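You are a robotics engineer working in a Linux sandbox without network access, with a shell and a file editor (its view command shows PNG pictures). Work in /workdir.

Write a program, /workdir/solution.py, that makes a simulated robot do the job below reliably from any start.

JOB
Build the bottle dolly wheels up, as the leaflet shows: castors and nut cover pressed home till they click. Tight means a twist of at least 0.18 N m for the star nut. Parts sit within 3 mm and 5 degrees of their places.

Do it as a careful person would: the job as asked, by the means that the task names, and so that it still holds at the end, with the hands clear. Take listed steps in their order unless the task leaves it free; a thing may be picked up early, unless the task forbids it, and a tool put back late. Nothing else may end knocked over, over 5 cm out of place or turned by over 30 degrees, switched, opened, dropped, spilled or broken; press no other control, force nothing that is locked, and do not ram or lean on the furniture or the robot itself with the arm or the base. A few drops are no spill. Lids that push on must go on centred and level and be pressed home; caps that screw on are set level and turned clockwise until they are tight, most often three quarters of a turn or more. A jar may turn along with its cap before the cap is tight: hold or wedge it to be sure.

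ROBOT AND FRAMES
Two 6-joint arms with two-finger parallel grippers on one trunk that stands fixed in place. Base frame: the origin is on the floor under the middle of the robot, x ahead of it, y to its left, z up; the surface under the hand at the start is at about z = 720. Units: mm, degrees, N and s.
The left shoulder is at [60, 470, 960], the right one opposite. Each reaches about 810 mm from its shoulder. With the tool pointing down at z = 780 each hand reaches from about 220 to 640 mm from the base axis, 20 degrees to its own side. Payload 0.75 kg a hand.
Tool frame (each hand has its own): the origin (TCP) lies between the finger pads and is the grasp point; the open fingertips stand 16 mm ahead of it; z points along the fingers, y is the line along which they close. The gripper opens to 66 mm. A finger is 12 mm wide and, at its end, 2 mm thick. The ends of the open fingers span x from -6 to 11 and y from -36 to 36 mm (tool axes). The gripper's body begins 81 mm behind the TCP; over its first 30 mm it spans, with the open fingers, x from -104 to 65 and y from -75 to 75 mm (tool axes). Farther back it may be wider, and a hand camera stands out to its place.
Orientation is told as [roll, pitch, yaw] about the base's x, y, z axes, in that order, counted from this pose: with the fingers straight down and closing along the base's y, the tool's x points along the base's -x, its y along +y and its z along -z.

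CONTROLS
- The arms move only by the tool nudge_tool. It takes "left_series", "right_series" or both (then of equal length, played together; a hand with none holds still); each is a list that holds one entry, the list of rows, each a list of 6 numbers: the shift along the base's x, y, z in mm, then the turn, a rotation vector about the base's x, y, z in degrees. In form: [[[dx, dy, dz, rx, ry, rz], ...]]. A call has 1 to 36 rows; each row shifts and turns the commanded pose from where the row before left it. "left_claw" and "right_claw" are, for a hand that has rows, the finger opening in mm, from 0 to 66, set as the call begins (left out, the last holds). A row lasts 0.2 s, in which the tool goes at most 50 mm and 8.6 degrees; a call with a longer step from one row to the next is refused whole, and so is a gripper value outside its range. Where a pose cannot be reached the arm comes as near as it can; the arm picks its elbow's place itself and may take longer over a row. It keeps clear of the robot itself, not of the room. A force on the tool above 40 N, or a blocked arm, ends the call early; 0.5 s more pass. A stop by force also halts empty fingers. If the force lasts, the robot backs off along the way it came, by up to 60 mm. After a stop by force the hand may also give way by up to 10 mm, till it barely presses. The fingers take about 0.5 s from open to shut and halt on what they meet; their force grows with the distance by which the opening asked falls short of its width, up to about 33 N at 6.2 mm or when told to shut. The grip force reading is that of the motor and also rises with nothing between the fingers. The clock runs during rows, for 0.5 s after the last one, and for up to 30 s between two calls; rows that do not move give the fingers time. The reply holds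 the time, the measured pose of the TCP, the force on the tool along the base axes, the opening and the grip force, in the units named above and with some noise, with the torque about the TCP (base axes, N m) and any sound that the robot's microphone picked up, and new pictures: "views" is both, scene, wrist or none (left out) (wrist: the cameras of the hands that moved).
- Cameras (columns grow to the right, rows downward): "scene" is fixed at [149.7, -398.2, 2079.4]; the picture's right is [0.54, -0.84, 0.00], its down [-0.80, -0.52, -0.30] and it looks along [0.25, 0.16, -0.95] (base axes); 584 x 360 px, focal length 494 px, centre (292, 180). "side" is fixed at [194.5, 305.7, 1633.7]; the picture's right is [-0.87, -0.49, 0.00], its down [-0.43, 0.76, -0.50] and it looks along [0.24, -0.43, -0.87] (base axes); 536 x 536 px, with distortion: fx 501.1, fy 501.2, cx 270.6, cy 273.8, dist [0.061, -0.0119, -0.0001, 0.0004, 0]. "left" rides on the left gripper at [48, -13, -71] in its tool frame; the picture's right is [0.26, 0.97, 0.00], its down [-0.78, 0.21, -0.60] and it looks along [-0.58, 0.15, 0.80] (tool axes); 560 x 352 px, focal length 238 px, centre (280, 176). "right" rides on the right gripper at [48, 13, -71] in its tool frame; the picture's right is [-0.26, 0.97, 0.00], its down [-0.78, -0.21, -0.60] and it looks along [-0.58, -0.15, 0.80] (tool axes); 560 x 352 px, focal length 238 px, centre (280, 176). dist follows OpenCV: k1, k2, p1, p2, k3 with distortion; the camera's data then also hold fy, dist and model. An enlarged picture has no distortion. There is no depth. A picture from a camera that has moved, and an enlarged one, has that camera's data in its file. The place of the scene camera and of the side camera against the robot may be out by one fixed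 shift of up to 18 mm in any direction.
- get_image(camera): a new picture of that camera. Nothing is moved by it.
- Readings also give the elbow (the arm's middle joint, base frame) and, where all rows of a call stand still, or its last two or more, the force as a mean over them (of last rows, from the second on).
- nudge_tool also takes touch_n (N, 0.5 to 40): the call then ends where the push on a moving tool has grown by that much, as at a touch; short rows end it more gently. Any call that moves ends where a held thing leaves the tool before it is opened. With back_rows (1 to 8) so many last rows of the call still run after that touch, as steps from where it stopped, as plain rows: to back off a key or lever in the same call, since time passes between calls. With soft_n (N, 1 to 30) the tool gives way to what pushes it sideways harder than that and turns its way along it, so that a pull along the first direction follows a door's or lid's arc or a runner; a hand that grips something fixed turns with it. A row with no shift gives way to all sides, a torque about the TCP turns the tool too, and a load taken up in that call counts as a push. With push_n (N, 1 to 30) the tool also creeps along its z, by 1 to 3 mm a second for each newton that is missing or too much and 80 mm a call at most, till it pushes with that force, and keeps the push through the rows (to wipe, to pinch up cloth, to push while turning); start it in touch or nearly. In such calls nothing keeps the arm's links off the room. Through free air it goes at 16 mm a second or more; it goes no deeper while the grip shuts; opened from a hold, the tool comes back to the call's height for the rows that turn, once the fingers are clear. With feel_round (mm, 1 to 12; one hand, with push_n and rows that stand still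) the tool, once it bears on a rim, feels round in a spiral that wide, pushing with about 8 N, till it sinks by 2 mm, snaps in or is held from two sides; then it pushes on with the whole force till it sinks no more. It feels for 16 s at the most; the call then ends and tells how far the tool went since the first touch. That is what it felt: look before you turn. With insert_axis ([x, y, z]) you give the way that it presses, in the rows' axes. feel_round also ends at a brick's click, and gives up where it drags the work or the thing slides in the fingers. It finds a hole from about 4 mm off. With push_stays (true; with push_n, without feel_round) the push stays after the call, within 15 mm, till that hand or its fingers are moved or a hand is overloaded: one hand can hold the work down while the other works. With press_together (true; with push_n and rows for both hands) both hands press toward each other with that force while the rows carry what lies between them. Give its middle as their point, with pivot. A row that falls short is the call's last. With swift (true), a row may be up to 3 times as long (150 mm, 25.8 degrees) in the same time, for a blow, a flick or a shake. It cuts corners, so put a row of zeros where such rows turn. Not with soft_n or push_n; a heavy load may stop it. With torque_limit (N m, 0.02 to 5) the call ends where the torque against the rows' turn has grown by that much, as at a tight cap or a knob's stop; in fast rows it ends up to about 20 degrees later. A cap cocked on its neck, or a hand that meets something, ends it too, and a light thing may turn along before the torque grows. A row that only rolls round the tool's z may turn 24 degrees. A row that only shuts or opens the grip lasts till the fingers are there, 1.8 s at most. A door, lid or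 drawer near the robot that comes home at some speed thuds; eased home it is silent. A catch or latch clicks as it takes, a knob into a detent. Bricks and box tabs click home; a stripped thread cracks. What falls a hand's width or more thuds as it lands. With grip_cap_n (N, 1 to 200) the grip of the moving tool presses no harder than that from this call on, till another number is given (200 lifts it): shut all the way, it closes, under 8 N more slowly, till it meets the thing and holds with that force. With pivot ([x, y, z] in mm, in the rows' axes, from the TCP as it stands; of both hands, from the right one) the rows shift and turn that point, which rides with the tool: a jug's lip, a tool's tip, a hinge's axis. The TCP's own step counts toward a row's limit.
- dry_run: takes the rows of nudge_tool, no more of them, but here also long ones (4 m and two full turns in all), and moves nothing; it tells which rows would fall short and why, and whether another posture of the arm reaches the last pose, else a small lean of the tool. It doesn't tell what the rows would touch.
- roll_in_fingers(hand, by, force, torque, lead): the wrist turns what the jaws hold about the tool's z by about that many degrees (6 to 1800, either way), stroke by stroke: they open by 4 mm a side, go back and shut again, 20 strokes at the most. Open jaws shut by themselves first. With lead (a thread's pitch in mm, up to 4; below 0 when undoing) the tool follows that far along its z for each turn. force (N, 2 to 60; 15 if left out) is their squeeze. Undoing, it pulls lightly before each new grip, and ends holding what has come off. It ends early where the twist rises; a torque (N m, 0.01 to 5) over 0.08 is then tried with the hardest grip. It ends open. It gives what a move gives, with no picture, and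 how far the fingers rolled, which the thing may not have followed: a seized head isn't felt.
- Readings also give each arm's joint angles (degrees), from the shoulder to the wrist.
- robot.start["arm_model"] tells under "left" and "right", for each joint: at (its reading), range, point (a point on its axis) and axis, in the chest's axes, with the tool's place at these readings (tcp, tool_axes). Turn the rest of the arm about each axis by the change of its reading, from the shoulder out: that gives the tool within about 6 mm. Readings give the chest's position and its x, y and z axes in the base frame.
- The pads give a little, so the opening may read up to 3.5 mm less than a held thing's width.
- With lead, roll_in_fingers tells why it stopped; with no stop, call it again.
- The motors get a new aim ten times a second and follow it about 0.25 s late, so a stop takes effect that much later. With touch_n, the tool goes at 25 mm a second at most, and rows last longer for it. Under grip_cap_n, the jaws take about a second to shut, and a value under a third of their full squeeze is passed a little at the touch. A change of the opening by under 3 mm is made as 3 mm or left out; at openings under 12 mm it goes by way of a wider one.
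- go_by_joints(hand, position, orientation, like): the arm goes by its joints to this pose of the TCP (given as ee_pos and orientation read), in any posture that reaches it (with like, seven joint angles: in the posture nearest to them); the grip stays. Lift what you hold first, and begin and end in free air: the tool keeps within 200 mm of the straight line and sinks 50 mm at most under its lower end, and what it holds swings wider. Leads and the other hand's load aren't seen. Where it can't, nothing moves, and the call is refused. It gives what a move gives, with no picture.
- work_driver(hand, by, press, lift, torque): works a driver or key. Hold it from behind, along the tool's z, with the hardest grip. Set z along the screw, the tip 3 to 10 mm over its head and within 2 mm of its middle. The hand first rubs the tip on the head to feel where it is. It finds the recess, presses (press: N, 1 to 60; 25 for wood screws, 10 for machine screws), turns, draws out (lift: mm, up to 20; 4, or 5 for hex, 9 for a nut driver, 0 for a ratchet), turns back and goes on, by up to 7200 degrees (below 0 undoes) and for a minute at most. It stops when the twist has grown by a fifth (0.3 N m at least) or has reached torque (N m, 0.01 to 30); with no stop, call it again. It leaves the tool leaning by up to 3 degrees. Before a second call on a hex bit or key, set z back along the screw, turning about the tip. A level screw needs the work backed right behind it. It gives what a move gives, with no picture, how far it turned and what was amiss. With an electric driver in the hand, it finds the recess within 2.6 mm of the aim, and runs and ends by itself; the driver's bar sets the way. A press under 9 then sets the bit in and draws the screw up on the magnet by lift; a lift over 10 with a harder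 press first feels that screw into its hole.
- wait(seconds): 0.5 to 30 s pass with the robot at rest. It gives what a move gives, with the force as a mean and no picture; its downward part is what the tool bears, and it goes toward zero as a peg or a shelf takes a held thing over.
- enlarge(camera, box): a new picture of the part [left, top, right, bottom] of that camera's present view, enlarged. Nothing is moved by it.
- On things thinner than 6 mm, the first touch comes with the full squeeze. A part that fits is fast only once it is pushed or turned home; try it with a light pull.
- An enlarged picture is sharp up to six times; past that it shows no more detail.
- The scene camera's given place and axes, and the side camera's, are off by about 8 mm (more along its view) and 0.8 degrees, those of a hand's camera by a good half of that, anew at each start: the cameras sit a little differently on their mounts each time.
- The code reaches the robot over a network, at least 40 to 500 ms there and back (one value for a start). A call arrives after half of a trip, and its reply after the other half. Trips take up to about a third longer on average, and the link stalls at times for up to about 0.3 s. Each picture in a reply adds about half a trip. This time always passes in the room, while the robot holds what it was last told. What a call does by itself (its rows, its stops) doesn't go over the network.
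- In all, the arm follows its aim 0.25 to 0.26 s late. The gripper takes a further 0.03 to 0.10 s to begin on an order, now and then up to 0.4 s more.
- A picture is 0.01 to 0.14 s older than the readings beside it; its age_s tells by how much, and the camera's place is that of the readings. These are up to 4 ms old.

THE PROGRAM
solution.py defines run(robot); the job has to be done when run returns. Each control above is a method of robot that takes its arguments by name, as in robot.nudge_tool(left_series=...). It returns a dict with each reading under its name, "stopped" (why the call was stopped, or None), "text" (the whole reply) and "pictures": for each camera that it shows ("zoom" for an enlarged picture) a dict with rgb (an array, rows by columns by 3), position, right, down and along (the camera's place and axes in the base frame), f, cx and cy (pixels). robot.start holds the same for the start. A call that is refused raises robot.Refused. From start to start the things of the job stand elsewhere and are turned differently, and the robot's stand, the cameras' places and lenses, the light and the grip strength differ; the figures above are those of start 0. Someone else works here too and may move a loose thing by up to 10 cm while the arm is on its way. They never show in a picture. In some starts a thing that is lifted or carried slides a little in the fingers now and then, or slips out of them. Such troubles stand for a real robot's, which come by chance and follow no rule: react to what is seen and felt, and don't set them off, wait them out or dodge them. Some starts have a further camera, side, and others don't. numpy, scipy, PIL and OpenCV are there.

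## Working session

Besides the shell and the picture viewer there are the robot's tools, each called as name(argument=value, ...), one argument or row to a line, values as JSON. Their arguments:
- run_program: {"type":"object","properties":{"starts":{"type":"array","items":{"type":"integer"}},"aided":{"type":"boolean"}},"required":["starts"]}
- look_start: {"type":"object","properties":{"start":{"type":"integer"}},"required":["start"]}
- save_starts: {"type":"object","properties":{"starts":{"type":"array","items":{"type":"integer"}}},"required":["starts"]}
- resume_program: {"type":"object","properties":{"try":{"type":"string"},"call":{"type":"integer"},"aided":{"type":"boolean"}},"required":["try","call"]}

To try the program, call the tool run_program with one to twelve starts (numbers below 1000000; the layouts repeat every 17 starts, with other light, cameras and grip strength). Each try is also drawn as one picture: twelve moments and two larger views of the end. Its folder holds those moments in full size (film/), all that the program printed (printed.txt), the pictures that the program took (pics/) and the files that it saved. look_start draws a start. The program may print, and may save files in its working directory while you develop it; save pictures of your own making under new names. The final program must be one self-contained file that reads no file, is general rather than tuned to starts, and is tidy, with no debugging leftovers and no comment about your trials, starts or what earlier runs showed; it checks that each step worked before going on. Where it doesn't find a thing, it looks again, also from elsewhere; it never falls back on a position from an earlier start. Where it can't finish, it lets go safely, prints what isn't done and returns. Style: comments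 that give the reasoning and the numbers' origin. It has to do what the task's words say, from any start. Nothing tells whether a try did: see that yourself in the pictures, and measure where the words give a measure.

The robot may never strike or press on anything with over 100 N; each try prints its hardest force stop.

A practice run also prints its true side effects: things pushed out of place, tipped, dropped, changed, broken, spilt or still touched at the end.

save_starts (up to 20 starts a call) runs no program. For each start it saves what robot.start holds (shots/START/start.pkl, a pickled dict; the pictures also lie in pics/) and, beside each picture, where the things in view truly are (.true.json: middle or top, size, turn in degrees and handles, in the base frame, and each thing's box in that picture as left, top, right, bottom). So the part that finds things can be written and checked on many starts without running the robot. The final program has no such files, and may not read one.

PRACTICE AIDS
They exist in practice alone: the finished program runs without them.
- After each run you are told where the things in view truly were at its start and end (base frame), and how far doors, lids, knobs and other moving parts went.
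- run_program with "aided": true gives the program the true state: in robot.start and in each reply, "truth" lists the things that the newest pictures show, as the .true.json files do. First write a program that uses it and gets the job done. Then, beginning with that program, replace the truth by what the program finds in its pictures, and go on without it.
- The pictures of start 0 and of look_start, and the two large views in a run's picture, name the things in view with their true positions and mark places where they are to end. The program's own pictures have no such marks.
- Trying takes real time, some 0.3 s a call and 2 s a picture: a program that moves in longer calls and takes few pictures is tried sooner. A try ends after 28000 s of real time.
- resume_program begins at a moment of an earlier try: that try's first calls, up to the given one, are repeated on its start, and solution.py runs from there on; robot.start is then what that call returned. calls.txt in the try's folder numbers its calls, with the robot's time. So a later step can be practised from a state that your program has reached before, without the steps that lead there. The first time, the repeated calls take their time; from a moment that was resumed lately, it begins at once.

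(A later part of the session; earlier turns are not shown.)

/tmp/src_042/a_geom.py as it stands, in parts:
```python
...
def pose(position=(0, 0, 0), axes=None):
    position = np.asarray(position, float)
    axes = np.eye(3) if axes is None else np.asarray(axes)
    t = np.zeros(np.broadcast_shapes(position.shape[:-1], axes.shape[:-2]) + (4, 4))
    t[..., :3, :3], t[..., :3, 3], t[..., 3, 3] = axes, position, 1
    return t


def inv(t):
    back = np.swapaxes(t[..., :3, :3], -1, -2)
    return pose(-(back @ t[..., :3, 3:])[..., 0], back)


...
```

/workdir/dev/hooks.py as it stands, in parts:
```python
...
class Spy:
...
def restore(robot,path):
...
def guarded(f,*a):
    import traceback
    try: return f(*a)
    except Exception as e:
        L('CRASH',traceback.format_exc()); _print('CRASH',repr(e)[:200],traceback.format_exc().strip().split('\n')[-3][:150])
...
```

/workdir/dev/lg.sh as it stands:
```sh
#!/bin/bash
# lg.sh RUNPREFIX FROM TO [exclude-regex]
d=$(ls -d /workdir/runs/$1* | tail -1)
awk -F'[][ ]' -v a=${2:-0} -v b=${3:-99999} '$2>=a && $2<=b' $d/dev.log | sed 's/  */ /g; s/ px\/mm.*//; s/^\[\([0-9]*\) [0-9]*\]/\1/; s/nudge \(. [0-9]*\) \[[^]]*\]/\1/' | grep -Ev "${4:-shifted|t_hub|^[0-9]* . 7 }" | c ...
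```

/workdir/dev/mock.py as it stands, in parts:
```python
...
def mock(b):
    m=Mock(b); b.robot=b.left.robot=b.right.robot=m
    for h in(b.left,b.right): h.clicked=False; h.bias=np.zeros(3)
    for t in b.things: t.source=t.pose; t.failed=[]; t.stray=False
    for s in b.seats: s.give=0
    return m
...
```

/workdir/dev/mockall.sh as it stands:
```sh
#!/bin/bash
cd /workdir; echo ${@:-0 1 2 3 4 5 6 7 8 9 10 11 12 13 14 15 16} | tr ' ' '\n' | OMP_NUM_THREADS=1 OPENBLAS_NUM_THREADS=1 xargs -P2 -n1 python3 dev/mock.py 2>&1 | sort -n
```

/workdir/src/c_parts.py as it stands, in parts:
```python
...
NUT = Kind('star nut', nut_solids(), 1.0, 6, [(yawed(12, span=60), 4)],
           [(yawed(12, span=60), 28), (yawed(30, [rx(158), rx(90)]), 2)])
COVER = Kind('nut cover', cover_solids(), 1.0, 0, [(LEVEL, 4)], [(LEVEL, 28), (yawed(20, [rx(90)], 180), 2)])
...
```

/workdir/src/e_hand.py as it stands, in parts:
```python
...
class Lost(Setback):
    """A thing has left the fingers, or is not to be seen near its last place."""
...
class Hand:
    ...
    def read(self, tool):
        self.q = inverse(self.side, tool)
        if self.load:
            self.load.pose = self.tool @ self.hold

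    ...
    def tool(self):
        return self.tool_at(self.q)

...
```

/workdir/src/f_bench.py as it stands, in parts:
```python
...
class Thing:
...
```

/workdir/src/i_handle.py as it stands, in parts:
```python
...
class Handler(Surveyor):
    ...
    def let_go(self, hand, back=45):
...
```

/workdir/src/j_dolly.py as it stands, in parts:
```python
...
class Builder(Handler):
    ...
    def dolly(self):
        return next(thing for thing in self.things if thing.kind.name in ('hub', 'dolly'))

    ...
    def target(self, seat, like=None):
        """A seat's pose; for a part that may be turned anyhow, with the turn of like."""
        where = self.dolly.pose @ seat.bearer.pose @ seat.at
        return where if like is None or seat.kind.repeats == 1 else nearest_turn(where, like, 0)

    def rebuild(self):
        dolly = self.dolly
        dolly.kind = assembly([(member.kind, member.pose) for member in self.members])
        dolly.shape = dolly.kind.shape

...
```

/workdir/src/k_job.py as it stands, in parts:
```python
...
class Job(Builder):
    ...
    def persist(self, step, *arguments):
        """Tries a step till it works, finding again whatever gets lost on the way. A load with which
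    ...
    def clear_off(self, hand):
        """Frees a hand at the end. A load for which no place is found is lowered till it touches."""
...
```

```bash
cd /workdir; cat > dev/x_res.py <<'E'

def _res(robot):
    b=restore(robot,'/workdir/runs/052_start132/ck_406.pkl')
    b.threaded=False
    b.persist(b.add,NUT,1)
    b.persist(b.add,COVER,1)
    b.clear_off(b.right)
def run(robot): guarded(_res,Spy(robot))
E
python3 dev/build.py hooks dev/x_res.py; cat dev/build.py; cat dev/hooks.py | head -120
```

```text
2627 lines
import sys,glob
src=''.join(open(f).read() for f in sorted(glob.glob('/workdir/src/*.py')))
for f in sys.argv[1:]: src+=open(f if '/' in f else f'/workdir/dev/{f}.py').read()
open('/workdir/solution.py','w').write(src); compile(src,'solution.py','exec'); print(src.count('\n'),'lines')


# ======================= dev hooks =======================
import pickle,time,os,sys
np.set_printoptions(linewidth=200,suppress=True,precision=2)
_LOG=open('dev.log','w'); _S=dict(n=0,t=0,pic=0,truth=None,keep=[])
def L(*a): print('[%d %.0f]'%(_S['n'],_S['t']),*a,file=_LOG,flush=True)
_print=print
def P(*a): _print(*a); L(*a)
class Spy:
    def __init__(s,robot): s._r=robot; s.start=robot.start; s.Refused=robot.Refused
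    def __getattr__(s,name):
        f=getattr(s._r,name)
        def g(**kw):
            assert _S['n']<1700,'dev: too many calls'
            r=f(**kw); _S['n']+=1; _S['t']=r.get('t',_S['t']); _S['last']=r
            _S['z']=_S.get('z',0)+(name=='enlarge')
            for l in r.get('text','').split('\n'):
                if name not in('enlarge','get_image') and not l.startswith(('left','right','t:','chest')) and l.strip(): L('TEXT',l[:200])
            if name not in('enlarge','get_image'):
                side='left' if 'left_series' in kw or kw.get('hand')=='left' else 'right'
                extra={k:v for k,v in kw.items() if not k.endswith('series')}
                rows=np.array(kw.get(side+'_series',[[[0]*6]])[0])
                L('  ',name[:5],side[0],len(rows),rows.sum(0).round(1),extra or '','->',r.get(side+'_ee_pos'),'F',r.get(side+'_wrist_force'),'M',r.get(side+'_moment'),'w',r.get(side+'_grip_width'),r.get('stopped') or '')
            return r
        return g
def draw(pic,shape,T,col=(255,0,0),im=None):
    if im is None: im=pic.rgb.copy()
    i=shape.visible_edges(place(inv(T),pic.pose[:3,3])); Q=place(T,shape.points[i])
    for u,ok in zip(pic.project(Q),pic.shows(Q)):
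        if abs(u).max()<5000 and ok: cv2.circle(im,tuple(np.round(u*16).astype(int)),9,col,-1,cv2.LINE_AA,4)
    return im
def shot(pic,shape,s,tag):
    os.makedirs('fits',exist_ok=True); _S['pic']+=1
    im=draw(pic,shape,s.pose); txt='%d %s e%.2f w%.2f c%.2f s%.2f'%(_S['n'],tag,s.edges,s.weakest,s.colour,s.seen)
    cv2.putText(im,txt,(4,22),0,0.75,(0,0,0),4);cv2.putText(im,txt,(4,22),0,0.75,(255,255,0),2)
    cv2.imwrite('fits/%03d_%s.jpg'%(_S['pic'],tag.replace(' ','_')),im[...,::-1])
    L('fit#%d'%_S['pic'],tag,'e%.2f w%.2f c%.2f s%.2f'%(s.edges,s.weakest,s.colour,s.seen),place(s.pose,shape.centre).round(1),'yaw %.1f tilt %.1f'%(heading(s.pose[:3,0]),angle_between(s.pose[:3,2],UP)),'px/mm %.1f'%pic.scale(place(s.pose,shape.centre)))
KINDS={k.name:k for k in list(globals().values()) if isinstance(k,Kind)}
def _name(shape): return next((k.name.split()[-1] for k in KINDS.values() if k.shape is shape),'dolly')
_ex=Lookout.examine
def _examine(self,picture,shape,*a,**k):
    s=_ex(self,picture,shape,*a,**k); shot(picture,shape,s,_name(shape)); return s
Lookout.examine=_examine
_pi=Picture.__init__
def _pinit(self,data,camera,blockers=()):
    _pi(self,data,camera,blockers); self.call=_S['n']
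    with open('cams.pkl','ab') as f: pickle.dump((_S['n'],_S.get('z',0),camera,[(FINGERS.index(s),w) for s,w in blockers if s in FINGERS]),f)
Picture.__init__=_pinit
_ca=Calibration.add
def _cadd(self,*a):
    _ca(self,*a)
    if len(self.seen)>=9: L('cal',self.guess,'bias',self.hand.bias,'given',self.hand.given_mount[:3,3],'sd',np.sqrt(np.diag(self.covariance)),'misfit %.2f'%self.misfit)
Calibration.add=_cadd
class _Pk(pickle.Pickler):
    def persistent_id(s,o):
        if isinstance(o,Spy): return 'robot'
        if isinstance(o,Kind) and o.name in KINDS: return 'K'+o.name
        if isinstance(o,Shape): return next(('S'+k.name for k in KINDS.values() if k.shape is o),None)
        if isinstance(o,type) and o.__name__ in globals() and globals()[o.__name__] is o and o.__module__==Spy.__module__: return 'C'+o.__name__
def checkpoint(job,tag):
    with open('ck_%d.pkl'%_S['n'],'wb') as f: _Pk(f).dump((job,{k:_S[k] for k in('n','t','pic')}))
    L('CHECKPOINT',tag,_S['n'])
def restore(robot,path):
    class U(pickle.Unpickler):
        def persistent_load(s,i): return robot if i=='robot' else KINDS[i[1:]] if i[0]=='K' else KINDS[i[1:]].shape if i[0]=='S' else globals()[i[1:]]
    job,st=U(open(path,'rb')).load(); _S.update(st)
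    if not hasattr(job,'lens'): job.lens=dict(robot.start['pictures']['scene']) if 'scene' in robot.start.get('pictures',{}) else pickle.load(open('/workdir/shots/%s/start.pkl'%path.split('start')[1].split('/')[0],'rb'))['pictures']['scene']
    for t in job.things+job.members: t.__dict__.setdefault('failed',[]); t.__dict__.setdefault('stray',False)
    for s in job.seats: s.__dict__.setdefault('give',0.7*(s.kind is ARM))
    for h in(job.left,job.right):
        h.calibrated=True
        if h.side+'_ee_pos' in robot.start: h.take(robot.start)
    return job
def truth(robot):
    return robot.get_image(camera='scene').get('truth') or []
_tk=Builder.track
def _track(self,hand,seat):
    global fit
    f=fit
    got=[]
    def g(view,shape,*a,**k):
        s=f(view,shape,*a,**k); got.append((view,shape,s)); return s
    fit=g
    try: r=_tk(self,hand,seat)
    finally: fit=f
    for k,(view,shape,s) in enumerate(got):
        if s is r or k==len(got)-1 and shape is not got[0][1]: shot(view,shape,s,'t_'+_name(shape)+('%d'%len(got) if len(got)>2 and s is r else ''))
    if hand.load and hand.load.kind is seat.kind: L('mis',self.misfit(hand.load,seat))
    return r
Builder.track=_track
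def tr(robot,*names):
    for t in truth(robot):
        if any(n in t['name'] for n in names): L('TRUE',*[v for k,v in t.items() if k not in('box','size')])
_se=Builder.seated
def _seated(self,thing,seat):
    r=_se(self,thing,seat); L('SEATED',thing.kind.name,r,offset(thing.pose,self.target(seat,thing.pose),thing.shape.centre)); return r
Builder.seated=_seated
_en=Builder.enter
def _enter(self,hand,seat,target,aside):
    l=self.lift; got=[]
    def lf(*a): got.append(self.misfit(hand.load,seat)); l(*a)
    self.lift=lf
    try: r=_en(self,hand,seat,target,aside)
    finally: del self.lift
    L('ENTER',seat.kind.name,aside,r,got[0] if got else self.misfit(hand.load,seat)); return r
Builder.enter=_enter
_si=Setback.__init__
def _sinit(self,*a): _si(self,*a); L('SETBACK',*a)
Setback.__init__=_sinit
def trace(cls,*names):
    for n in names:
        def w(f,n=n):
            def g(self,*a,**k):
                L('>',n,*[x.side if isinstance(x,Hand) else x.name if isinstance(x,Kind) else x.kind.name for x in a if isinstance(x,(Hand,Thing,Seat,Kind))]); r=f(self,*a,**k)
                if isinstance(r,(bool,np.bool_)): L('<',n,r)
                return r
            return g
        setattr(cls,n,w(getattr(cls,n)))
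trace(Job,'grasp','take_aim','slide','let_go','put_down','confirm','find_again','swing_dolly','bring_nearer','hand_over','bear_on','move','drag','search','withdraw')
```

resume_program(
  try="052_start132",
  call=406,
)

```text
start 132: the program ran to its end; ended at 1008 s after 167 calls; force stops 0; side effects: none; picture: runs/053_start132/film.png
truly, at the start (base frame, mm): dolly hub middle [432.0, -49.0, 745.0], turned 16.0 degrees; dolly arm middle [334.0, 228.0, 736.0], turned -82.0 degrees; dolly arm middle [389.0, 236.0, 736.0], turned -82.0 degrees; dolly arm middle [445.0, 245.0, 736.0], turned -82.0 degrees; dolly arm middle [500.0, 253.0, 736.0], turned -82.0 degrees; dolly arm middle [555.0, 261.0, 736.0], turned -82.0 degrees; clamp plate middle [327.0, -296.0, 731.0], turned -96.0 degrees; star nut middle [281.0, -391.0, 734.0], turned -96.0 degrees; nut cover middle [376.0, -421.0, 729.0], turned -105.0 degrees; castor middle [441.0, -286.0, 755.0], turned -6.0 degrees; castor middle [541.0, -206.0, 734.0], turned -155.0 degrees; castor middle [428.0, -409.0, 755.0], turned -6.0 degrees; castor middle [579.0, -327.0, 734.0], turned 33.0 degrees; castor middle [625.0, -407.0, 735.0], turned 80.0 degrees; first castor wheel middle [448.0, -287.0, 778.0], turned to -0.0 degrees (shut 0.0, open 360.0); third castor wheel middle [435.0, -410.0, 778.0], turned to -0.0 degrees (shut 0.0, open 360.0)
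truly, at the end (base frame, mm): dolly hub middle [363.0, -48.0, 745.0], turned -151.0 degrees; dolly arm middle [374.0, 41.0, 733.0], turned 83.0 degrees; dolly arm middle [303.0, -113.0, 733.0], turned -132.0 degrees; dolly arm middle [283.0, -10.0, 733.0], turned 155.0 degrees; dolly arm middle [407.0, -125.0, 733.0], turned -60.0 degrees; dolly arm middle [450.0, -30.0, 733.0], turned 12.0 degrees; clamp plate middle [363.0, -48.0, 754.0], turned -45.0 degrees; star nut middle [363.0, -48.0, 772.0], turned 50.0 degrees; nut cover middle [363.0, -48.0, 783.0], turned -7.0 degrees; castor middle [441.0, -286.0, 755.0], turned -6.0 degrees; castor middle [541.0, -206.0, 734.0], turned -155.0 degrees; castor middle [428.0, -409.0, 755.0], turned -6.0 degrees; castor middle [579.0, -327.0, 734.0], turned 33.0 degrees; castor middle [625.0, -407.0, 735.0], turned 80.0 degrees; cabinet top panel middle [334.0, -865.0, 740.0], turned -94.0 degrees; third castor wheel middle [435.0, -410.0, 778.0], turned to -0.0 degrees (shut 0.0, open 360.0)
truly, parts that move: first castor wheel turns from 0 (shut) to 360 (open) degrees: -0 at the start, -0 to -0 on the way, -0 at the end; third castor wheel turns from 0 (shut) to 360 (open) degrees: -0 at the start, -0 to -0 on the way, -0 at the end; second castor wheel turns from 0 (shut) to 360 (open) degrees: 0 at the start, 0 to 0 on the way, 0 at the end
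```

```bash
cd /workdir; W=130 dev/lg.sh 053 485 560 | grep -v 'lined up' | head -70
```

```text
485 fit#256 nut e0.75 w0.74 c0.92 s1.00 [365. -46. 776.2] yaw -176.7 tilt 1.2
486 fit#257 dolly e0.71 w0.68 c0.99 s0.53 [356.4 -55.6 745.2] yaw -133.5 tilt 1.4
487 r 36 {'right_claw': 62.0} -> [363.3, -43.5, 836.5] F [-2.6, -4.8, 0.2] M [0.0, 0.05, -0.05] w 61.6 
488 r 2 {'right_claw': 62.0} -> [363.6, -43.1, 836.5] F [-1.6, -3.0, 1.1] M [-0.04, 0.01, -0.07] w 61.6 
489 fit#258 nut e0.68 w0.67 c0.95 s1.00 [364.7 -46.1 775.8] yaw -177.5 tilt 1.8
490 r 8 -> [364.6, -45.0, 806.0] F [0.4, 1.2, 1.5] M [-0.04, 0.01, 0.0] w 61.6 
491 r 8 -> [364.6, -45.8, 807.5] F [0.3, -0.2, 2.4] M [-0.08, 0.02, 0.02] w 61.6 
492 r 5 -> [365.1, -45.3, 782.9] F [0.5, 1.0, 1.5] M [-0.07, 0.04, 0.01] w 61.6 
493 r 1 {'right_claw': 0.0} -> [363.7, -46.4, 779.4] F [1.6, -1.4, 4.4] M [-0.13, 0.09, -0.06] w 44.6 
494 fit#259 nut e0.52 w0.50 c0.99 s0.90 [365.1 -46.7 775.6] yaw -176.9 tilt 0.3
494 fit#260 nut e0.52 w0.50 c0.99 s0.90 [365.1 -46.7 775.6] yaw -177.0 tilt 0.3
495 fit#261 t_dolly e0.73 w0.69 c0.99 s0.21 [356.5 -56.3 745.4] yaw -133.2 tilt 0.1
495 mis [-0.18 0.45 3.16 -0.14 -0.14 -0. ]
496 r 9 -> [363.5, -44.9, 779.0] F [2.8, 2.4, 15.5] M [-0.11, -0.01, 0.12] w 44.6 
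497 r 8 -> [364.8, -43.3, 778.7] F [2.5, 3.9, 16.0] M [-0.25, 0.09, 0.09] w 44.6 
498 r 8 -> [366.4, -43.0, 778.3] F [2.5, 2.8, 15.6] M [-0.23, 0.16, 0.15] w 44.6 
499 r 8 -> [367.7, -43.9, 777.6] F [1.7, 3.5, 16.0] M [-0.19, 0.0, 0.07] w 44.4 
500 r 8 -> [368.4, -45.6, 777.2] F [0.4, 0.7, 13.4] M [0.07, -0.1, 0.07] w 44.4 
501 r 8 -> [367.4, -47.5, 776.4] F [0.5, -0.3, 13.0] M [0.16, -0.13, 0.09] w 44.4 
502 r 5 -> [367.0, -48.0, 776.4] F [1.6, 0.9, 12.1] M [0.15, -0.13, 0.09] w 44.4 
503 r 5 -> [367.2, -47.9, 776.2] F [4.2, 3.5, 14.8] M [-0.04, 0.04, 0.13] w 44.4 
504 r 5 -> [366.7, -48.1, 776.0] F [3.4, 2.9, 14.7] M [0.03, -0.07, 0.11] w 44.4 
505 r 5 -> [366.1, -48.4, 776.0] F [0.4, 0.6, 13.4] M [0.14, -0.28, 0.07] w 44.4 
506 r 5 -> [365.6, -48.5, 776.0] F [1.9, 1.6, 12.8] M [-0.03, 0.11, 0.1] w 44.4 
507 r 5 -> [365.2, -48.5, 776.0] F [0.3, -1.8, 13.0] M [0.02, 0.07, 0.11] w 44.4 
508 r 5 -> [364.8, -48.4, 775.9] F [-0.6, -2.2, 13.6] M [0.12, -0.15, 0.11] w 44.4 
509 r 5 -> [364.4, -48.3, 775.8] F [-0.4, -1.2, 14.4] M [0.09, -0.08, 0.11] w 44.4 
509 > let_go right
510 r 4 -> [364.1, -48.5, 775.9] F [-2.9, -4.4, 0.1] M [0.16, -0.01, 0.06] w 44.4 
511 r 1 {'right_claw': 60.6} -> [364.6, -48.1, 775.9] F [0.5, -1.2, 0.8] M [-0.02, 0.03, 0.03] w 60.5 
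512 r 5 -> [362.5, -48.0, 795.8] F [0.0, -1.0, -2.9] M [0.07, -0.03, 0.01] w 60.5 
512 > grasp right
513 r 5 {'right_claw': 66.0} -> [363.6, -67.2, 843.6] F [3.7, 4.8, -1.2] M [-0.09, 0.05, -0.01] w 66.0 
514 fit#263 nut e0.78 w0.76 c0.97 s1.00 [364.3 -47.1 773.9] yaw -128.5 tilt 1.5
515 fit#264 dolly e0.66 w0.63 c0.98 s0.52 [356.1 -56.3 745.3] yaw -133.6 tilt 3.1
516 r 36 {'right_claw': 62.0} -> [363.3, -44.5, 834.9] F [-2.9, -4.5, 0.6] M [0.03, 0.06, -0.05] w 62.1 
517 r 3 {'right_claw': 62.0} -> [362.9, -43.5, 834.6] F [-2.0, -4.2, 1.0] M [-0.05, 0.04, -0.04] w 62.1 
518 fit#265 nut e0.69 w0.68 c0.92 s1.00 [364.6 -47.5 773.2] yaw -129.0 tilt 1.9
519 r 8 -> [363.9, -45.6, 804.1] F [0.0, 0.3, 1.1] M [-0.07, 0.03, 0.03] w 62.1 
520 r 8 -> [366.6, -48.9, 804.6] F [0.4, -0.1, 2.9] M [-0.06, -0.04, 0.06] w 62.1 
521 r 8 -> [364.4, -46.7, 802.8] F [-0.6, -1.1, 1.3] M [-0.05, 0.02, -0.03] w 62.1 
522 r 4 -> [364.9, -46.2, 782.1] F [0.8, -0.1, 2.2] M [-0.08, -0.02, -0.02] w 62.1 
523 r 2 -> [364.1, -47.0, 777.5] F [-0.5, -0.9, 1.7] M [-0.06, 0.0, -0.03] w 62.1 
524 r 1 {'right_claw': 0.0} -> [364.1, -46.8, 777.4] F [1.1, 0.8, 3.8] M [-0.16, -0.01, 0.01] w 44.2 
525 fit#266 nut e0.54 w0.52 c1.00 s0.89 [364.7 -47.5 773.4] yaw -128.7 tilt 0.3
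525 fit#267 nut e0.54 w0.53 c1.00 s0.89 [364.7 -47.5 773.4] yaw -128.8 tilt 0.3
526 fit#268 t_dolly e0.68 w0.64 c0.99 s0.23 [356.2 -57.1 745.4] yaw -133.2 tilt 0.1
526 mis [-0.28 0.33 1.01 -0.06 -0.27 -0. ]
527 r 5 -> [364.1, -46.7, 777.0] F [2.3, 2.7, 14.6] M [0.09, 0.08, 0.07] w 44.2 
528 r 5 -> [364.0, -46.3, 777.2] F [1.7, 3.0, 15.3] M [0.09, -0.05, 0.11] w 44.2 
529 r 5 -> [364.0, -46.1, 777.0] F [1.9, 2.4, 14.9] M [-0.03, -0.06, 0.09] w 43.9 
530 r 5 -> [364.2, -45.9, 776.9] F [2.2, 1.6, 14.6] M [0.06, -0.07, 0.1] w 43.9 
531 r 5 -> [364.6, -45.6, 776.7] F [1.6, 2.0, 14.9] M [0.09, -0.12, 0.14] w 43.9 
532 r 5 -> [364.8, -45.6, 776.5] F [2.4, 2.5, 15.5] M [0.0, -0.11, 0.1] w 43.9 
533 r 5 -> [365.0, -45.4, 776.3] F [2.4, 2.4, 14.3] M [-0.05, -0.08, 0.11] w 43.9 
534 r 5 -> [365.1, -45.3, 776.2] F [1.5, 1.5, 14.6] M [0.01, -0.11, 0.28] w 43.7 
535 r 4 -> [365.0, -45.7, 775.9] F [3.0, 4.7, 16.6] M [-0.15, 0.19, 0.42] w 43.7 
536 r 4 -> [365.1, -45.7, 775.6] F [3.9, 3.6, 22.9] M [-0.1, 0.1, 0.68] w 43.7 
536 > let_go right
537 r 6 -> [364.8, -45.6, 775.8] F [1.2, -0.1, 1.4] M [-0.08, -0.12, 0.0] w 43.7 
538 r 1 {'right_claw': 60.2} -> [364.2, -44.9, 775.7] F [1.1, 2.0, 0.5] M [-0.06, 0.06, -0.03] w 59.8 
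539 r 5 -> [362.9, -46.3, 796.0] F [1.0, 1.8, -2.8] M [0.03, -0.04, 0.06] w 59.8 
539 > confirm right star nut star nut
540 fit#270 nut e0.62 w0.59 c0.98 s1.00 [363.9 -47.7 772.9] yaw 140.1 tilt 0.1
541 fit#271 t_dolly e0.72 w0.64 c0.99 s0.34 [355.7 -56.8 745.1] yaw -133.0 tilt 0.1
541 SEATED star nut True [-0.55 -0.06 0.8 -0.09 -0.19 -0. ]
541 STEP add star nut 1 845s cpu 11s
541 CHECKPOINT add star nut 1 541
541 > grasp right
542 r 19 {'right_claw': 66.0} -> [394.5, -420.4, 795.6] F [-0.2, 0.0, 3.2] M [-0.05, 0.05, 0.02] w 65.8 
```

```bash
cd /workdir; cat > dev/x_res.py <<'E'

def _res(robot):
    global TIGHT
    b=restore(robot,'/workdir/runs/053_start132/ck_541.pkl')
    seat=[s for s in b.seats if s.kind is NUT][0]
    b.seats=[s for s in b.seats if s.kind is not COVER]
    nut=Thing(NUT,b.dolly.pose@seat.part.pose); b.members.remove(seat.part); seat.part=None; b.things.append(nut); b.rebuild()
    tw=b.twist; n=[0]
    def twist(hand,seat,span,push):
        global TIGHT
        n[0]+=1
        if n[0]==1:
            TIGHT=5; r=tw(hand,seat,50,push); TIGHT=0.27
            raise Lost(nut)
        return tw(hand,seat,span,push)
    b.twist=twist
    def add(): b.add(NUT,1); del b.twist
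    b.persist(add)
    b.persist(b.add,COVER,1)
    b.clear_off(b.right)
def run(robot): guarded(_res,Spy(robot))
E
python3 dev/build.py hooks dev/x_res.py; tail -30 dev/hooks.py
```

```text
2640 lines
            def g(self,*a,**k):
                L('>',n,*[x.side if isinstance(x,Hand) else x.name if isinstance(x,Kind) else x.kind.name for x in a if isinstance(x,(Hand,Thing,Seat,Kind))]); r=f(self,*a,**k)
                if isinstance(r,(bool,np.bool_)): L('<',n,r)
                return r
            return g
        setattr(cls,n,w(getattr(cls,n)))
trace(Job,'grasp','take_aim','slide','let_go','put_down','confirm','find_again','swing_dolly','bring_nearer','hand_over','bear_on','move','drag','search','withdraw')
_st=Hand.line_up
def _settle(self,tool,way,d,point=(0,0,0),*a,**k):
    r=_st(self,tool,way,d,point,*a,**k); L('lined up',offset(tool,self.tool,np.array(point,float)),'step',r); return r
Hand.line_up=_settle
_sh=Hand.shift
def _shift(self,*a,**k):
    t=self.tool; r=_sh(self,*a,**k); L('shifted',offset(self.tool,t,np.zeros(3))); return r
Hand.shift=_shift
_pe=Job.persist
def _persist(self,f,*a):
    t0=time.time(); c0=time.process_time(); n=_S['n']; _pe(self,f,*a)
    if _S['n']>n:
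        name=f.__name__+' '+' '.join(x.side if isinstance(x,Hand) else x.name if isinstance(x,Kind) else str(x)[:3] for x in a)
        L('STEP',name,'%.0fs cpu %.0fs'%(time.time()-t0,time.process_time()-c0)); checkpoint(self,name)
Job.persist=_persist
def step(b,f,*a): b.persist(f,*a)
_run=run
def guarded(f,*a):
    import traceback
    try: return f(*a)
    except Exception as e:
        L('CRASH',traceback.format_exc()); _print('CRASH',repr(e)[:200],traceback.format_exc().strip().split('\n')[-3][:150])
def run(robot): guarded(_run,Spy(robot)); L('END cpu %.0f'%time.process_time())
```

resume_program(
  try="053_start132",
  call=541,
)

```text
start 132: the program ran to its end; ended at 1088 s after 89 calls; force stops 0; side effects: none; picture: runs/054_start132/film.png
truly, at the start (base frame, mm): dolly hub middle [432.0, -49.0, 745.0], turned 16.0 degrees; dolly arm middle [334.0, 228.0, 736.0], turned -82.0 degrees; dolly arm middle [389.0, 236.0, 736.0], turned -82.0 degrees; dolly arm middle [445.0, 245.0, 736.0], turned -82.0 degrees; dolly arm middle [500.0, 253.0, 736.0], turned -82.0 degrees; dolly arm middle [555.0, 261.0, 736.0], turned -82.0 degrees; clamp plate middle [327.0, -296.0, 731.0], turned -96.0 degrees; star nut middle [281.0, -391.0, 734.0], turned -96.0 degrees; nut cover middle [376.0, -421.0, 729.0], turned -105.0 degrees; castor middle [441.0, -286.0, 755.0], turned -6.0 degrees; castor middle [541.0, -206.0, 734.0], turned -155.0 degrees; castor middle [428.0, -409.0, 755.0], turned -6.0 degrees; castor middle [579.0, -327.0, 734.0], turned 33.0 degrees; castor middle [625.0, -407.0, 735.0], turned 80.0 degrees; first castor wheel middle [448.0, -287.0, 778.0], turned to -0.0 degrees (shut 0.0, open 360.0); third castor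 wheel middle [435.0, -410.0, 778.0], turned to -0.0 degrees (shut 0.0, open 360.0)
truly, at the end (base frame, mm): dolly hub middle [363.0, -51.0, 745.0], turned -152.0 degrees; dolly arm middle [377.0, 37.0, 733.0], turned 82.0 degrees; dolly arm middle [302.0, -115.0, 733.0], turned -133.0 degrees; dolly arm middle [284.0, -11.0, 733.0], turned 154.0 degrees; dolly arm middle [405.0, -129.0, 733.0], turned -61.0 degrees; dolly arm middle [451.0, -35.0, 733.0], turned 11.0 degrees; clamp plate middle [363.0, -51.0, 754.0], turned -47.0 degrees; star nut middle [363.0, -51.0, 772.0], turned 41.0 degrees; nut cover middle [363.0, -51.0, 782.0], turned -6.0 degrees; castor middle [441.0, -286.0, 755.0], turned -6.0 degrees; castor middle [541.0, -206.0, 734.0], turned -155.0 degrees; castor middle [428.0, -409.0, 755.0], turned -6.0 degrees; castor middle [579.0, -327.0, 734.0], turned 33.0 degrees; castor middle [625.0, -407.0, 735.0], turned 80.0 degrees; cabinet top panel middle [334.0, -865.0, 740.0], turned -94.0 degrees; third castor wheel middle [435.0, -410.0, 778.0], turned to -0.0 degrees (shut 0.0, open 360.0)
truly, parts that move: first castor wheel turns from 0 (shut) to 360 (open) degrees: -0 at the start, -0 to -0 on the way, -0 at the end; third castor wheel turns from 0 (shut) to 360 (open) degrees: -0 at the start, -0 to -0 on the way, -0 at the end; second castor wheel turns from 0 (shut) to 360 (open) degrees: 0 at the start, 0 to 0 on the way, 0 at the end
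```

```bash
cd /workdir; W=130 dev/lg.sh 054 541 630 | grep -v 'lined up' | grep -Ev '^[0-9]+ . [89] -' | head -80
```

```text
543 fit#273 dolly e0.66 w0.56 c0.99 s0.73 [356. -56.3 744.3] yaw -133.2 tilt 1.9
545 r 6 {'right_claw': 66.0} -> [344.4, -37.9, 846.1] F [1.3, -0.2, 2.6] M [-0.04, 0.09, 0.01] w 65.8 
546 fit#274 nut e0.74 w0.73 c0.93 s1.00 [364. -47.6 772.8] yaw 140.2 tilt 1.6
547 fit#275 dolly e0.86 w0.83 c1.00 s0.46 [355.3 -57.2 744.7] yaw -133.3 tilt 0.3
547 > grasp right
548 r 3 {'right_claw': 66.0} -> [344.8, -39.0, 847.4] F [-2.4, -5.7, -0.9] M [0.07, 0.0, -0.02] w 65.8 
549 fit#276 nut e0.75 w0.73 c0.95 s1.00 [364. -47.7 772.7] yaw 139.7 tilt 1.9
550 fit#277 dolly e0.85 w0.82 c1.00 s0.47 [355.3 -57.3 744.9] yaw -133.3 tilt 0.3
551 r 10 {'right_claw': 62.0} -> [361.1, -49.0, 831.4] F [1.5, 2.5, 0.5] M [-0.05, 0.05, -0.02] w 61.9 
552 fit#278 nut e0.71 w0.69 c0.91 s1.00 [364.4 -47.4 772.8] yaw 139.5 tilt 1.7
554 r 4 -> [366.1, -47.0, 781.9] F [0.6, 1.5, 2.6] M [-0.05, 0.0, -0.05] w 61.9 
555 r 2 -> [365.6, -47.5, 778.1] F [-0.4, -1.5, 1.9] M [-0.08, 0.04, -0.03] w 61.9 
556 r 1 {'right_claw': 0.0} -> [365.2, -47.1, 778.0] F [-1.2, -0.7, 4.4] M [0.19, 0.13, -0.04] w 44.4 
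557 fit#279 nut e0.50 w0.46 c0.99 s0.93 [364.8 -48. 773.1] yaw 139.8 tilt 0.1
557 fit#280 nut e0.50 w0.46 c0.99 s0.93 [364.8 -48. 773.1] yaw 139.8 tilt 0.1
558 fit#281 t_dolly e0.71 w0.63 c0.98 s0.23 [355.8 -57.9 745.7] yaw -133.3 tilt 0.1
558 mis [-0.37 0.24 0.32 0.13 0.12 0. ]
559 r 5 -> [365.1, -47.1, 777.3] F [1.4, 1.6, 16.6] M [-0.3, -0.05, 0.84] w 44.2 
560 r 4 -> [366.6, -46.8, 776.9] F [4.1, 4.0, 17.0] M [-0.47, -0.15, 0.89] w 44.6 
561 r 4 -> [369.2, -46.8, 777.1] F [5.2, 6.7, 19.5] M [-0.5, -0.08, 0.48] w 44.2 
562 r 4 -> [370.8, -47.7, 776.0] F [5.6, 5.7, 20.5] M [-0.37, -0.08, 0.5] w 43.5 
563 r 4 -> [371.6, -48.4, 775.1] F [6.4, 5.2, 18.8] M [0.03, -0.12, 0.37] w 43.5 
564 r 4 -> [370.3, -48.7, 773.5] F [6.4, 7.9, 20.2] M [-0.14, 0.04, 0.42] w 43.5 
565 r 4 -> [370.7, -49.7, 771.9] F [8.7, 9.8, 18.2] M [-0.54, 0.14, 0.5] w 43.5 
566 r 4 -> [371.7, -51.0, 772.0] F [9.0, 9.7, 18.2] M [-0.5, 0.18, 0.38] w 42.8 
566 > let_go right
567 r 6 -> [371.2, -50.8, 772.2] F [-0.1, -1.2, -0.1] M [0.29, 0.0, 0.07] w 42.8 
568 r 1 {'right_claw': 60.4} -> [371.6, -51.0, 772.2] F [0.4, -0.2, -0.5] M [-0.01, 0.08, 0.05] w 60.7 
569 r 4 -> [369.7, -52.1, 791.7] F [0.5, 0.1, -3.0] M [0.02, -0.06, 0.0] w 60.7 
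569 SETBACK lost track of the star nut
569 > find_again star nut
570 r 4 {'right_claw': 66.0} -> [342.2, -41.1, 843.0] F [4.7, 5.6, -2.1] M [-0.02, 0.02, 0.07] w 65.8 
571 fit#283 nut e0.75 w0.74 c0.91 s1.00 [363.2 -49.5 773.3] yaw 71.4 tilt 1.3
571 fit#284 nut e0.76 w0.75 c0.91 s1.00 [363.1 -49.5 773.3] yaw 131.3 tilt 1.4
571 fit#285 nut e0.00 w0.00 c0.00 s0.00 [ 0. 0. 10.5] yaw 0.0 tilt 0.0
571 fit#286 nut e0.00 w0.00 c0.00 s0.00 [ 0. 0. 10.5] yaw 0.0 tilt 0.0
572 fit#287 dolly e0.83 w0.81 c0.99 s0.50 [354.2 -59.2 745. ] yaw -134.4 tilt 0.9
573 r 6 {'right_claw': 66.0} -> [340.5, -53.1, 972.6] F [0.3, 0.9, -2.6] M [0.03, -0.01, -0.08] w 65.8 
574 fit#288 dolly e0.86 w0.84 c0.99 s0.67 [354.5 -58.6 744.1] yaw -134.3 tilt 1.3
576 r 6 {'right_claw': 66.0} -> [341.7, -44.6, 848.5] F [0.4, -0.8, 2.6] M [-0.06, 0.09, 0.07] w 65.8 
577 fit#289 nut e0.77 w0.76 c0.94 s1.00 [363.1 -49.7 772.9] yaw 71.0 tilt 1.8
578 fit#290 dolly e0.84 w0.82 c0.99 s0.51 [354.1 -59.3 744.8] yaw -134.4 tilt 0.7
578 > grasp right
579 r 3 {'right_claw': 66.0} -> [342.3, -45.0, 846.9] F [-3.3, -5.3, 0.7] M [0.07, 0.01, -0.08] w 65.8 
580 fit#291 nut e0.78 w0.76 c0.93 s1.00 [362.9 -49.4 773.1] yaw 70.9 tilt 1.8
581 fit#292 dolly e0.84 w0.83 c0.99 s0.51 [353.9 -59. 744.9] yaw -134.4 tilt 0.7
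582 r 8 {'right_claw': 62.0} -> [362.5, -47.9, 833.2] F [-0.1, 0.5, 1.2] M [-0.06, 0.01, -0.01] w 61.9 
583 fit#293 nut e0.70 w0.69 c0.95 s1.00 [363.6 -49.6 773.1] yaw 70.8 tilt 1.2
585 r 4 -> [366.0, -47.7, 781.4] F [0.5, 0.9, 0.5] M [-0.06, -0.03, -0.05] w 61.9 
586 r 2 -> [365.9, -47.5, 780.5] F [1.0, 0.3, 2.3] M [-0.04, 0.02, -0.04] w 61.9 
587 r 1 {'right_claw': 0.0} -> [365.7, -47.6, 780.1] F [-1.3, -1.8, 3.7] M [0.15, -0.02, -0.03] w 43.9 
588 fit#294 nut e0.51 w0.45 c0.98 s0.89 [363.7 -49.4 773. ] yaw 71.1 tilt 0.3
588 fit#295 nut e0.51 w0.46 c0.98 s0.89 [363.7 -49.4 773. ] yaw 71.0 tilt 0.2
589 fit#296 t_dolly e0.69 w0.63 c0.99 s0.25 [354.7 -59. 745.5] yaw -134.3 tilt 0.1
589 mis [-0.43 0.05 0.44 -0.23 -0. -0. ]
590 r 5 -> [365.8, -47.7, 778.4] F [5.1, 3.0, 12.5] M [-0.03, -0.06, 0.69] w 43.7 
590 > let_go right
591 r 4 -> [365.6, -47.6, 778.5] F [1.0, 1.3, 1.3] M [-0.2, -0.15, 0.07] w 43.7 
592 r 1 {'right_claw': 59.9} -> [365.1, -46.7, 778.3] F [1.4, 2.9, -1.1] M [-0.03, 0.06, -0.09] w 59.8 
593 r 5 -> [363.7, -47.7, 799.4] F [0.2, -0.4, -2.5] M [0.02, -0.03, 0.02] w 59.8 
593 > confirm right star nut star nut
594 fit#298 nut e0.63 w0.61 c0.95 s1.00 [363.9 -51. 772.6] yaw 70.5 tilt 0.9
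595 fit#299 t_dolly e0.75 w0.70 c0.99 s0.32 [354.8 -60.7 745.1] yaw -134.6 tilt 0.0
595 SEATED star nut True [-0.41 0.32 0.51 -0.3 0.9 -0. ]
595 STEP add 178s cpu 4s
595 CHECKPOINT add 595
595 > grasp right
596 r 13 {'right_claw': 66.0} -> [361.4, -397.3, 791.4] F [-0.7, 0.4, 1.5] M [-0.01, 0.03, -0.03] w 65.8 
597 fit#301 cover e0.74 w0.71 c1.00 s0.99 [ 374.2 -421.8 731.6] yaw 4.0 tilt 1.2
598 fit#302 tray e0.73 w0.64 c0.96 s0.21 [ 395.6 -344.2 734.6] yaw -6.4 tilt 0.0
598 fit#303 castor e0.72 w0.70 c0.92 s0.47 [ 431.2 -411. 765.9] yaw -6.5 tilt 0.7
599 r 28 {'right_claw': 42.0} -> [351.0, -407.3, 795.4] F [-0.2, 1.0, 1.7] M [-0.02, 0.04, 0.0] w 41.6 
600 fit#304 cover e0.85 w0.76 c0.97 s0.77 [ 374.6 -422. 730.8] yaw 1.6 tilt 0.4
603 r 3 -> [371.2, -420.1, 746.5] F [-2.9, -0.9, 2.3] M [-0.02, 0.04, -0.03] w 41.6 
604 r 1 {'right_claw': 0.0} -> [371.3, -419.8, 746.5] F [-2.1, -0.3, 0.9] M [0.02, -0.03, -0.01] w 26.5 
606 fit#305 cover e0.82 w0.75 c0.97 s0.71 [ 372.1 -422.2 769.7] yaw 1.6 tilt 0.7
606 > take_aim right nut cover
607 r 16 -> [332.1, -38.3, 834.5] F [-3.1, -4.2, 0.3] M [-0.06, 0.03, -0.03] w 26.5 
608 fit#306 cover e0.84 w0.77 c0.99 s0.72 [331.8 -35.7 816.6] yaw 101.3 tilt 0.4
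609 fit#307 t_dolly e0.66 w0.64 c0.98 s0.34 [355.1 -61. 750.9] yaw -134.3 tilt 0.1
```

```bash
cd /workdir; python3 dev/build.py hooks; timeout 500 dev/mockall.sh 0 4 13 | cut -c1-200
```

```text
2619 lines
0 152 calls 10s: a1 sw a2 sw a3 sw a4 sw !left nogrip arm BN move left a5 P FAIL AttributeError("'Job' object has no attribute 'threaded'") _persist1>screw_nut
4 91 calls 7s: a1 a2 a3 a4 a5 P FAIL AttributeError("'Job' object has no attribute 'threaded'") _persist1>screw_nut
13 91 calls 6s: a1 a2 a3 a4 a5 P FAIL AttributeError("'Job' object has no attribute 'threaded'") _persist1>screw_nut
```

```bash
cd /workdir; grep -n "vacated\|twist\|def screw\|Job" dev/mock.py
```

```text
37:Job.take_stock=lambda *a:None
41:Job.bear_on=bo
45:Job.twist=tw
```

```bash
cd /workdir; cat dev/mock.py | cut -c1-260
```

```text
# ideal-world smoke test of the planning: python3 dev/mock.py RUN CK
exec(open('/workdir/dev/off.py').read())
import traceback
class Ref(Exception): pass
class Mock:
    Refused=Ref
    def __init__(s,b): s.b=b; s.n=0; s.rows=0; s.start={}
    def nudge_tool(s,**kw):
        side='left' if 'left_series' in kw else 'right'; h=getattr(s.b,side); rows=np.array(kw[side+'_series'][0])
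        assert np.isfinite(rows).all() and len(rows)<=36 and np.linalg.norm(rows[:,:3],axis=1).max()<=50 and np.linalg.norm(rows[:,3:],axis=1).max()<=8.6,rows
        s.n+=1; s.rows+=len(rows); _S['n']+=1
        if not hasattr(h,'cmd'): h.cmd=forward(side,h.aim)
        for r in rows: h.cmd=moved(h.cmd,r,np.zeros(3))
        a=inverse(side,h.cmd); q=a+sag(a); q=a+sag(q); t=forward(side,q)
        w=kw.get(side+'_claw',h.width)
        if w==0: w=s.girth
        return {side+'_ee_pos':t[:3,3]-h.bias,side+'_orientation':Rotation.from_matrix(t[:3,:3]@DOWN_AXES).as_euler('xyz',degrees=True),side+'_grip_width':w,side+'_wrist_force':[0,0,0],side+'_moment':[0,0,0]}
def mock(b):
    m=Mock(b); b.robot=b.left.robot=b.right.robot=m
    for h in(b.left,b.right): h.clicked=False; h.bias=np.zeros(3)
    for t in b.things: t.source=t.pose; t.failed=[]; t.stray=False
    for s in b.seats: s.give=0
    return m
PLAY[:]=1e-3
_fo=Hand.follow
def fo(self,*a,**k):
    _fo(self,*a,**k); self.cmd=forward(self.side,self.aim)
Hand.follow=fo
_co=Handler.close_on
def co(self,hand,thing,grips,grip): self.robot.girth=grips.girth; return _co(self,hand,thing,grips,grip)
Handler.close_on=co
Lookout.locate=lambda *a,**k:True
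Lookout.locate_neighbours=lambda *a:None
Handler.measure_hold=lambda *a:True
Builder.track=lambda *a:Sighting(pose(),1,1,1,1)
Surveyor.calibrate=lambda *a:None
Job.take_stock=lambda *a:None
Builder.survey=lambda self,hand:self.view(hand,self.dolly.centre,230)
def bo(self,hand,seat,grip):
    hand.press([self.target(seat,hand.tool@inv(grip))@grip],0); hand.clicked=True
Job.bear_on=bo
def tw(self,hand,seat,span,push):
    self.tw=getattr(self,'tw',0)+1
    hand.press([turned(hand.tool,-a*UP,self.target(seat)[:3,3]) for a in np.linspace(0,span,30)],0); return self.tw>3
Job.twist=tw
def _persist1(self,step,*a):
    for k in range(5):
        try: return step(*a)
        except Setback:
            if k==4: raise
_pe=_persist1
checkpoint=lambda *a:None
EV=[]
def L(*a):
    if a[0] in('SETBACK','STEP') or a[0]=='>' and a[1] in('swing_dolly','bring_nearer','hand_over','move','drag'): EV.append(' '.join(map(str,a)).replace('STEP add ','').replace('> ',''))
def world(lay):
    seed,lay=divmod(lay,100)
    d=rundir(('040' if lay in(1,12,13,14,15,16) else '039')+'_start%d'%(34+lay))
    n=max(int(f.split('_')[-1][:-4]) for f in glob.glob(d+'/ck_*.pkl'))
    b=loadck(os.path.basename(d),n); b.left.calibrated=b.right.calibrated=True; b.first_x=b.dolly.source[0,3]
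    for t in b.all(NUT): t.pose=pose([*t.centre[:2]-[4*(t.tilt>90),0],724])
    if seed:
        g=np.random.default_rng(seed*100+lay); W=turned(pose([*g.uniform(-10,10,2),0]),[0,0,g.uniform(-1.5,1.5)],[400,0,0]); b.wall=W@b.wall
        for t in b.things:
            t.pose=W@t.pose
            if t.kind is CASTOR and t.tilt>30: t.pose=moved(t.pose,np.r_[g.uniform(-2,2,2),0,0,0,g.uniform(-4,4)],t.shape.centre)
            if t.kind is HUB: t.pose=t.pose@pose(axes=rz(g.uniform(0,72)))
    return b,mock(b)
def play(b): [b.persist(b.add,kind,k+1) for kind,count in PARTS.items() for k in range(count)]
def short(ev):
    out=[]
    for e in ev:
        e=re.sub(r' \d+s cpu \d+s','',e).replace('SETBACK the ','!').replace(' hand finds no grip on the',' nogrip').replace('castor ','c').replace('arm ','a').replace('clamp plate 1','P').replace('star nut 1','N').replace('nut cover 1','C').replace('hand_over
        if not(e.startswith('!') and e in out[-3:]): out.append(e)
    return ' '.join(out)[:400]
if __name__=='__main__' and not globals().get('LIB'):
    for lay in map(int,sys.argv[1:]):
        b,m=world(lay); EV.clear(); t0=time.time(); err=''
        try: play(b)
        except Exception as e: err='FAIL '+repr(e)+' '+'>'.join(f.name for f in traceback.extract_tb(e.__traceback__) if f.name not in('g','_persist','persist','add','play','<module>','_enter'))
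        print(lay,m.n,'calls %.0fs:'%(time.time()-t0),short(EV),err,flush=True)
```

```bash
cd /workdir; python3 - <<'E'
s=open('dev/mock.py').read()
s=s.replace("for a in np.linspace(0,span,30)],0); return self.tw>3","for a in np.linspace(0,span,30)],0); hand.hold=inv(hand.tool)@self.target(seat,hand.load.pose); hand.load.pose=hand.tool@hand.hold; self.let_go(hand,25); return self.tw>3")
s=s.replace("    for s in b.seats: s.give=0\n","    for s in b.seats: s.give=0\n    b.threaded=False\n")
open('dev/mock.py','w').write(s)
E
timeout 500 dev/mockall.sh 0 4 13 12| cut -c1-200
```

```text
0 336 calls 32s: a1 sw a2 sw a3 sw a4 sw !left nogrip arm BN move left a5 P N C c1 c2 sw c3 sw HO c4 sw HO c5 
4 288 calls 32s: a1 a2 a3 a4 a5 P N C c1 c2 HO c3 sw HO c4 move right sw HO c5 
12 298 calls 30s: a1 a2 a3 a4 !left nogrip arm BN move left a5 P N C c1 c2 sw c3 sw HO c4 sw sw HO c5 
13 304 calls 39s: a1 a2 a3 a4 a5 P N !right nogrip nut cover drag right nut cover C c1 sw c2 HO c3 sw HO c4 sw sw HO c5 
```

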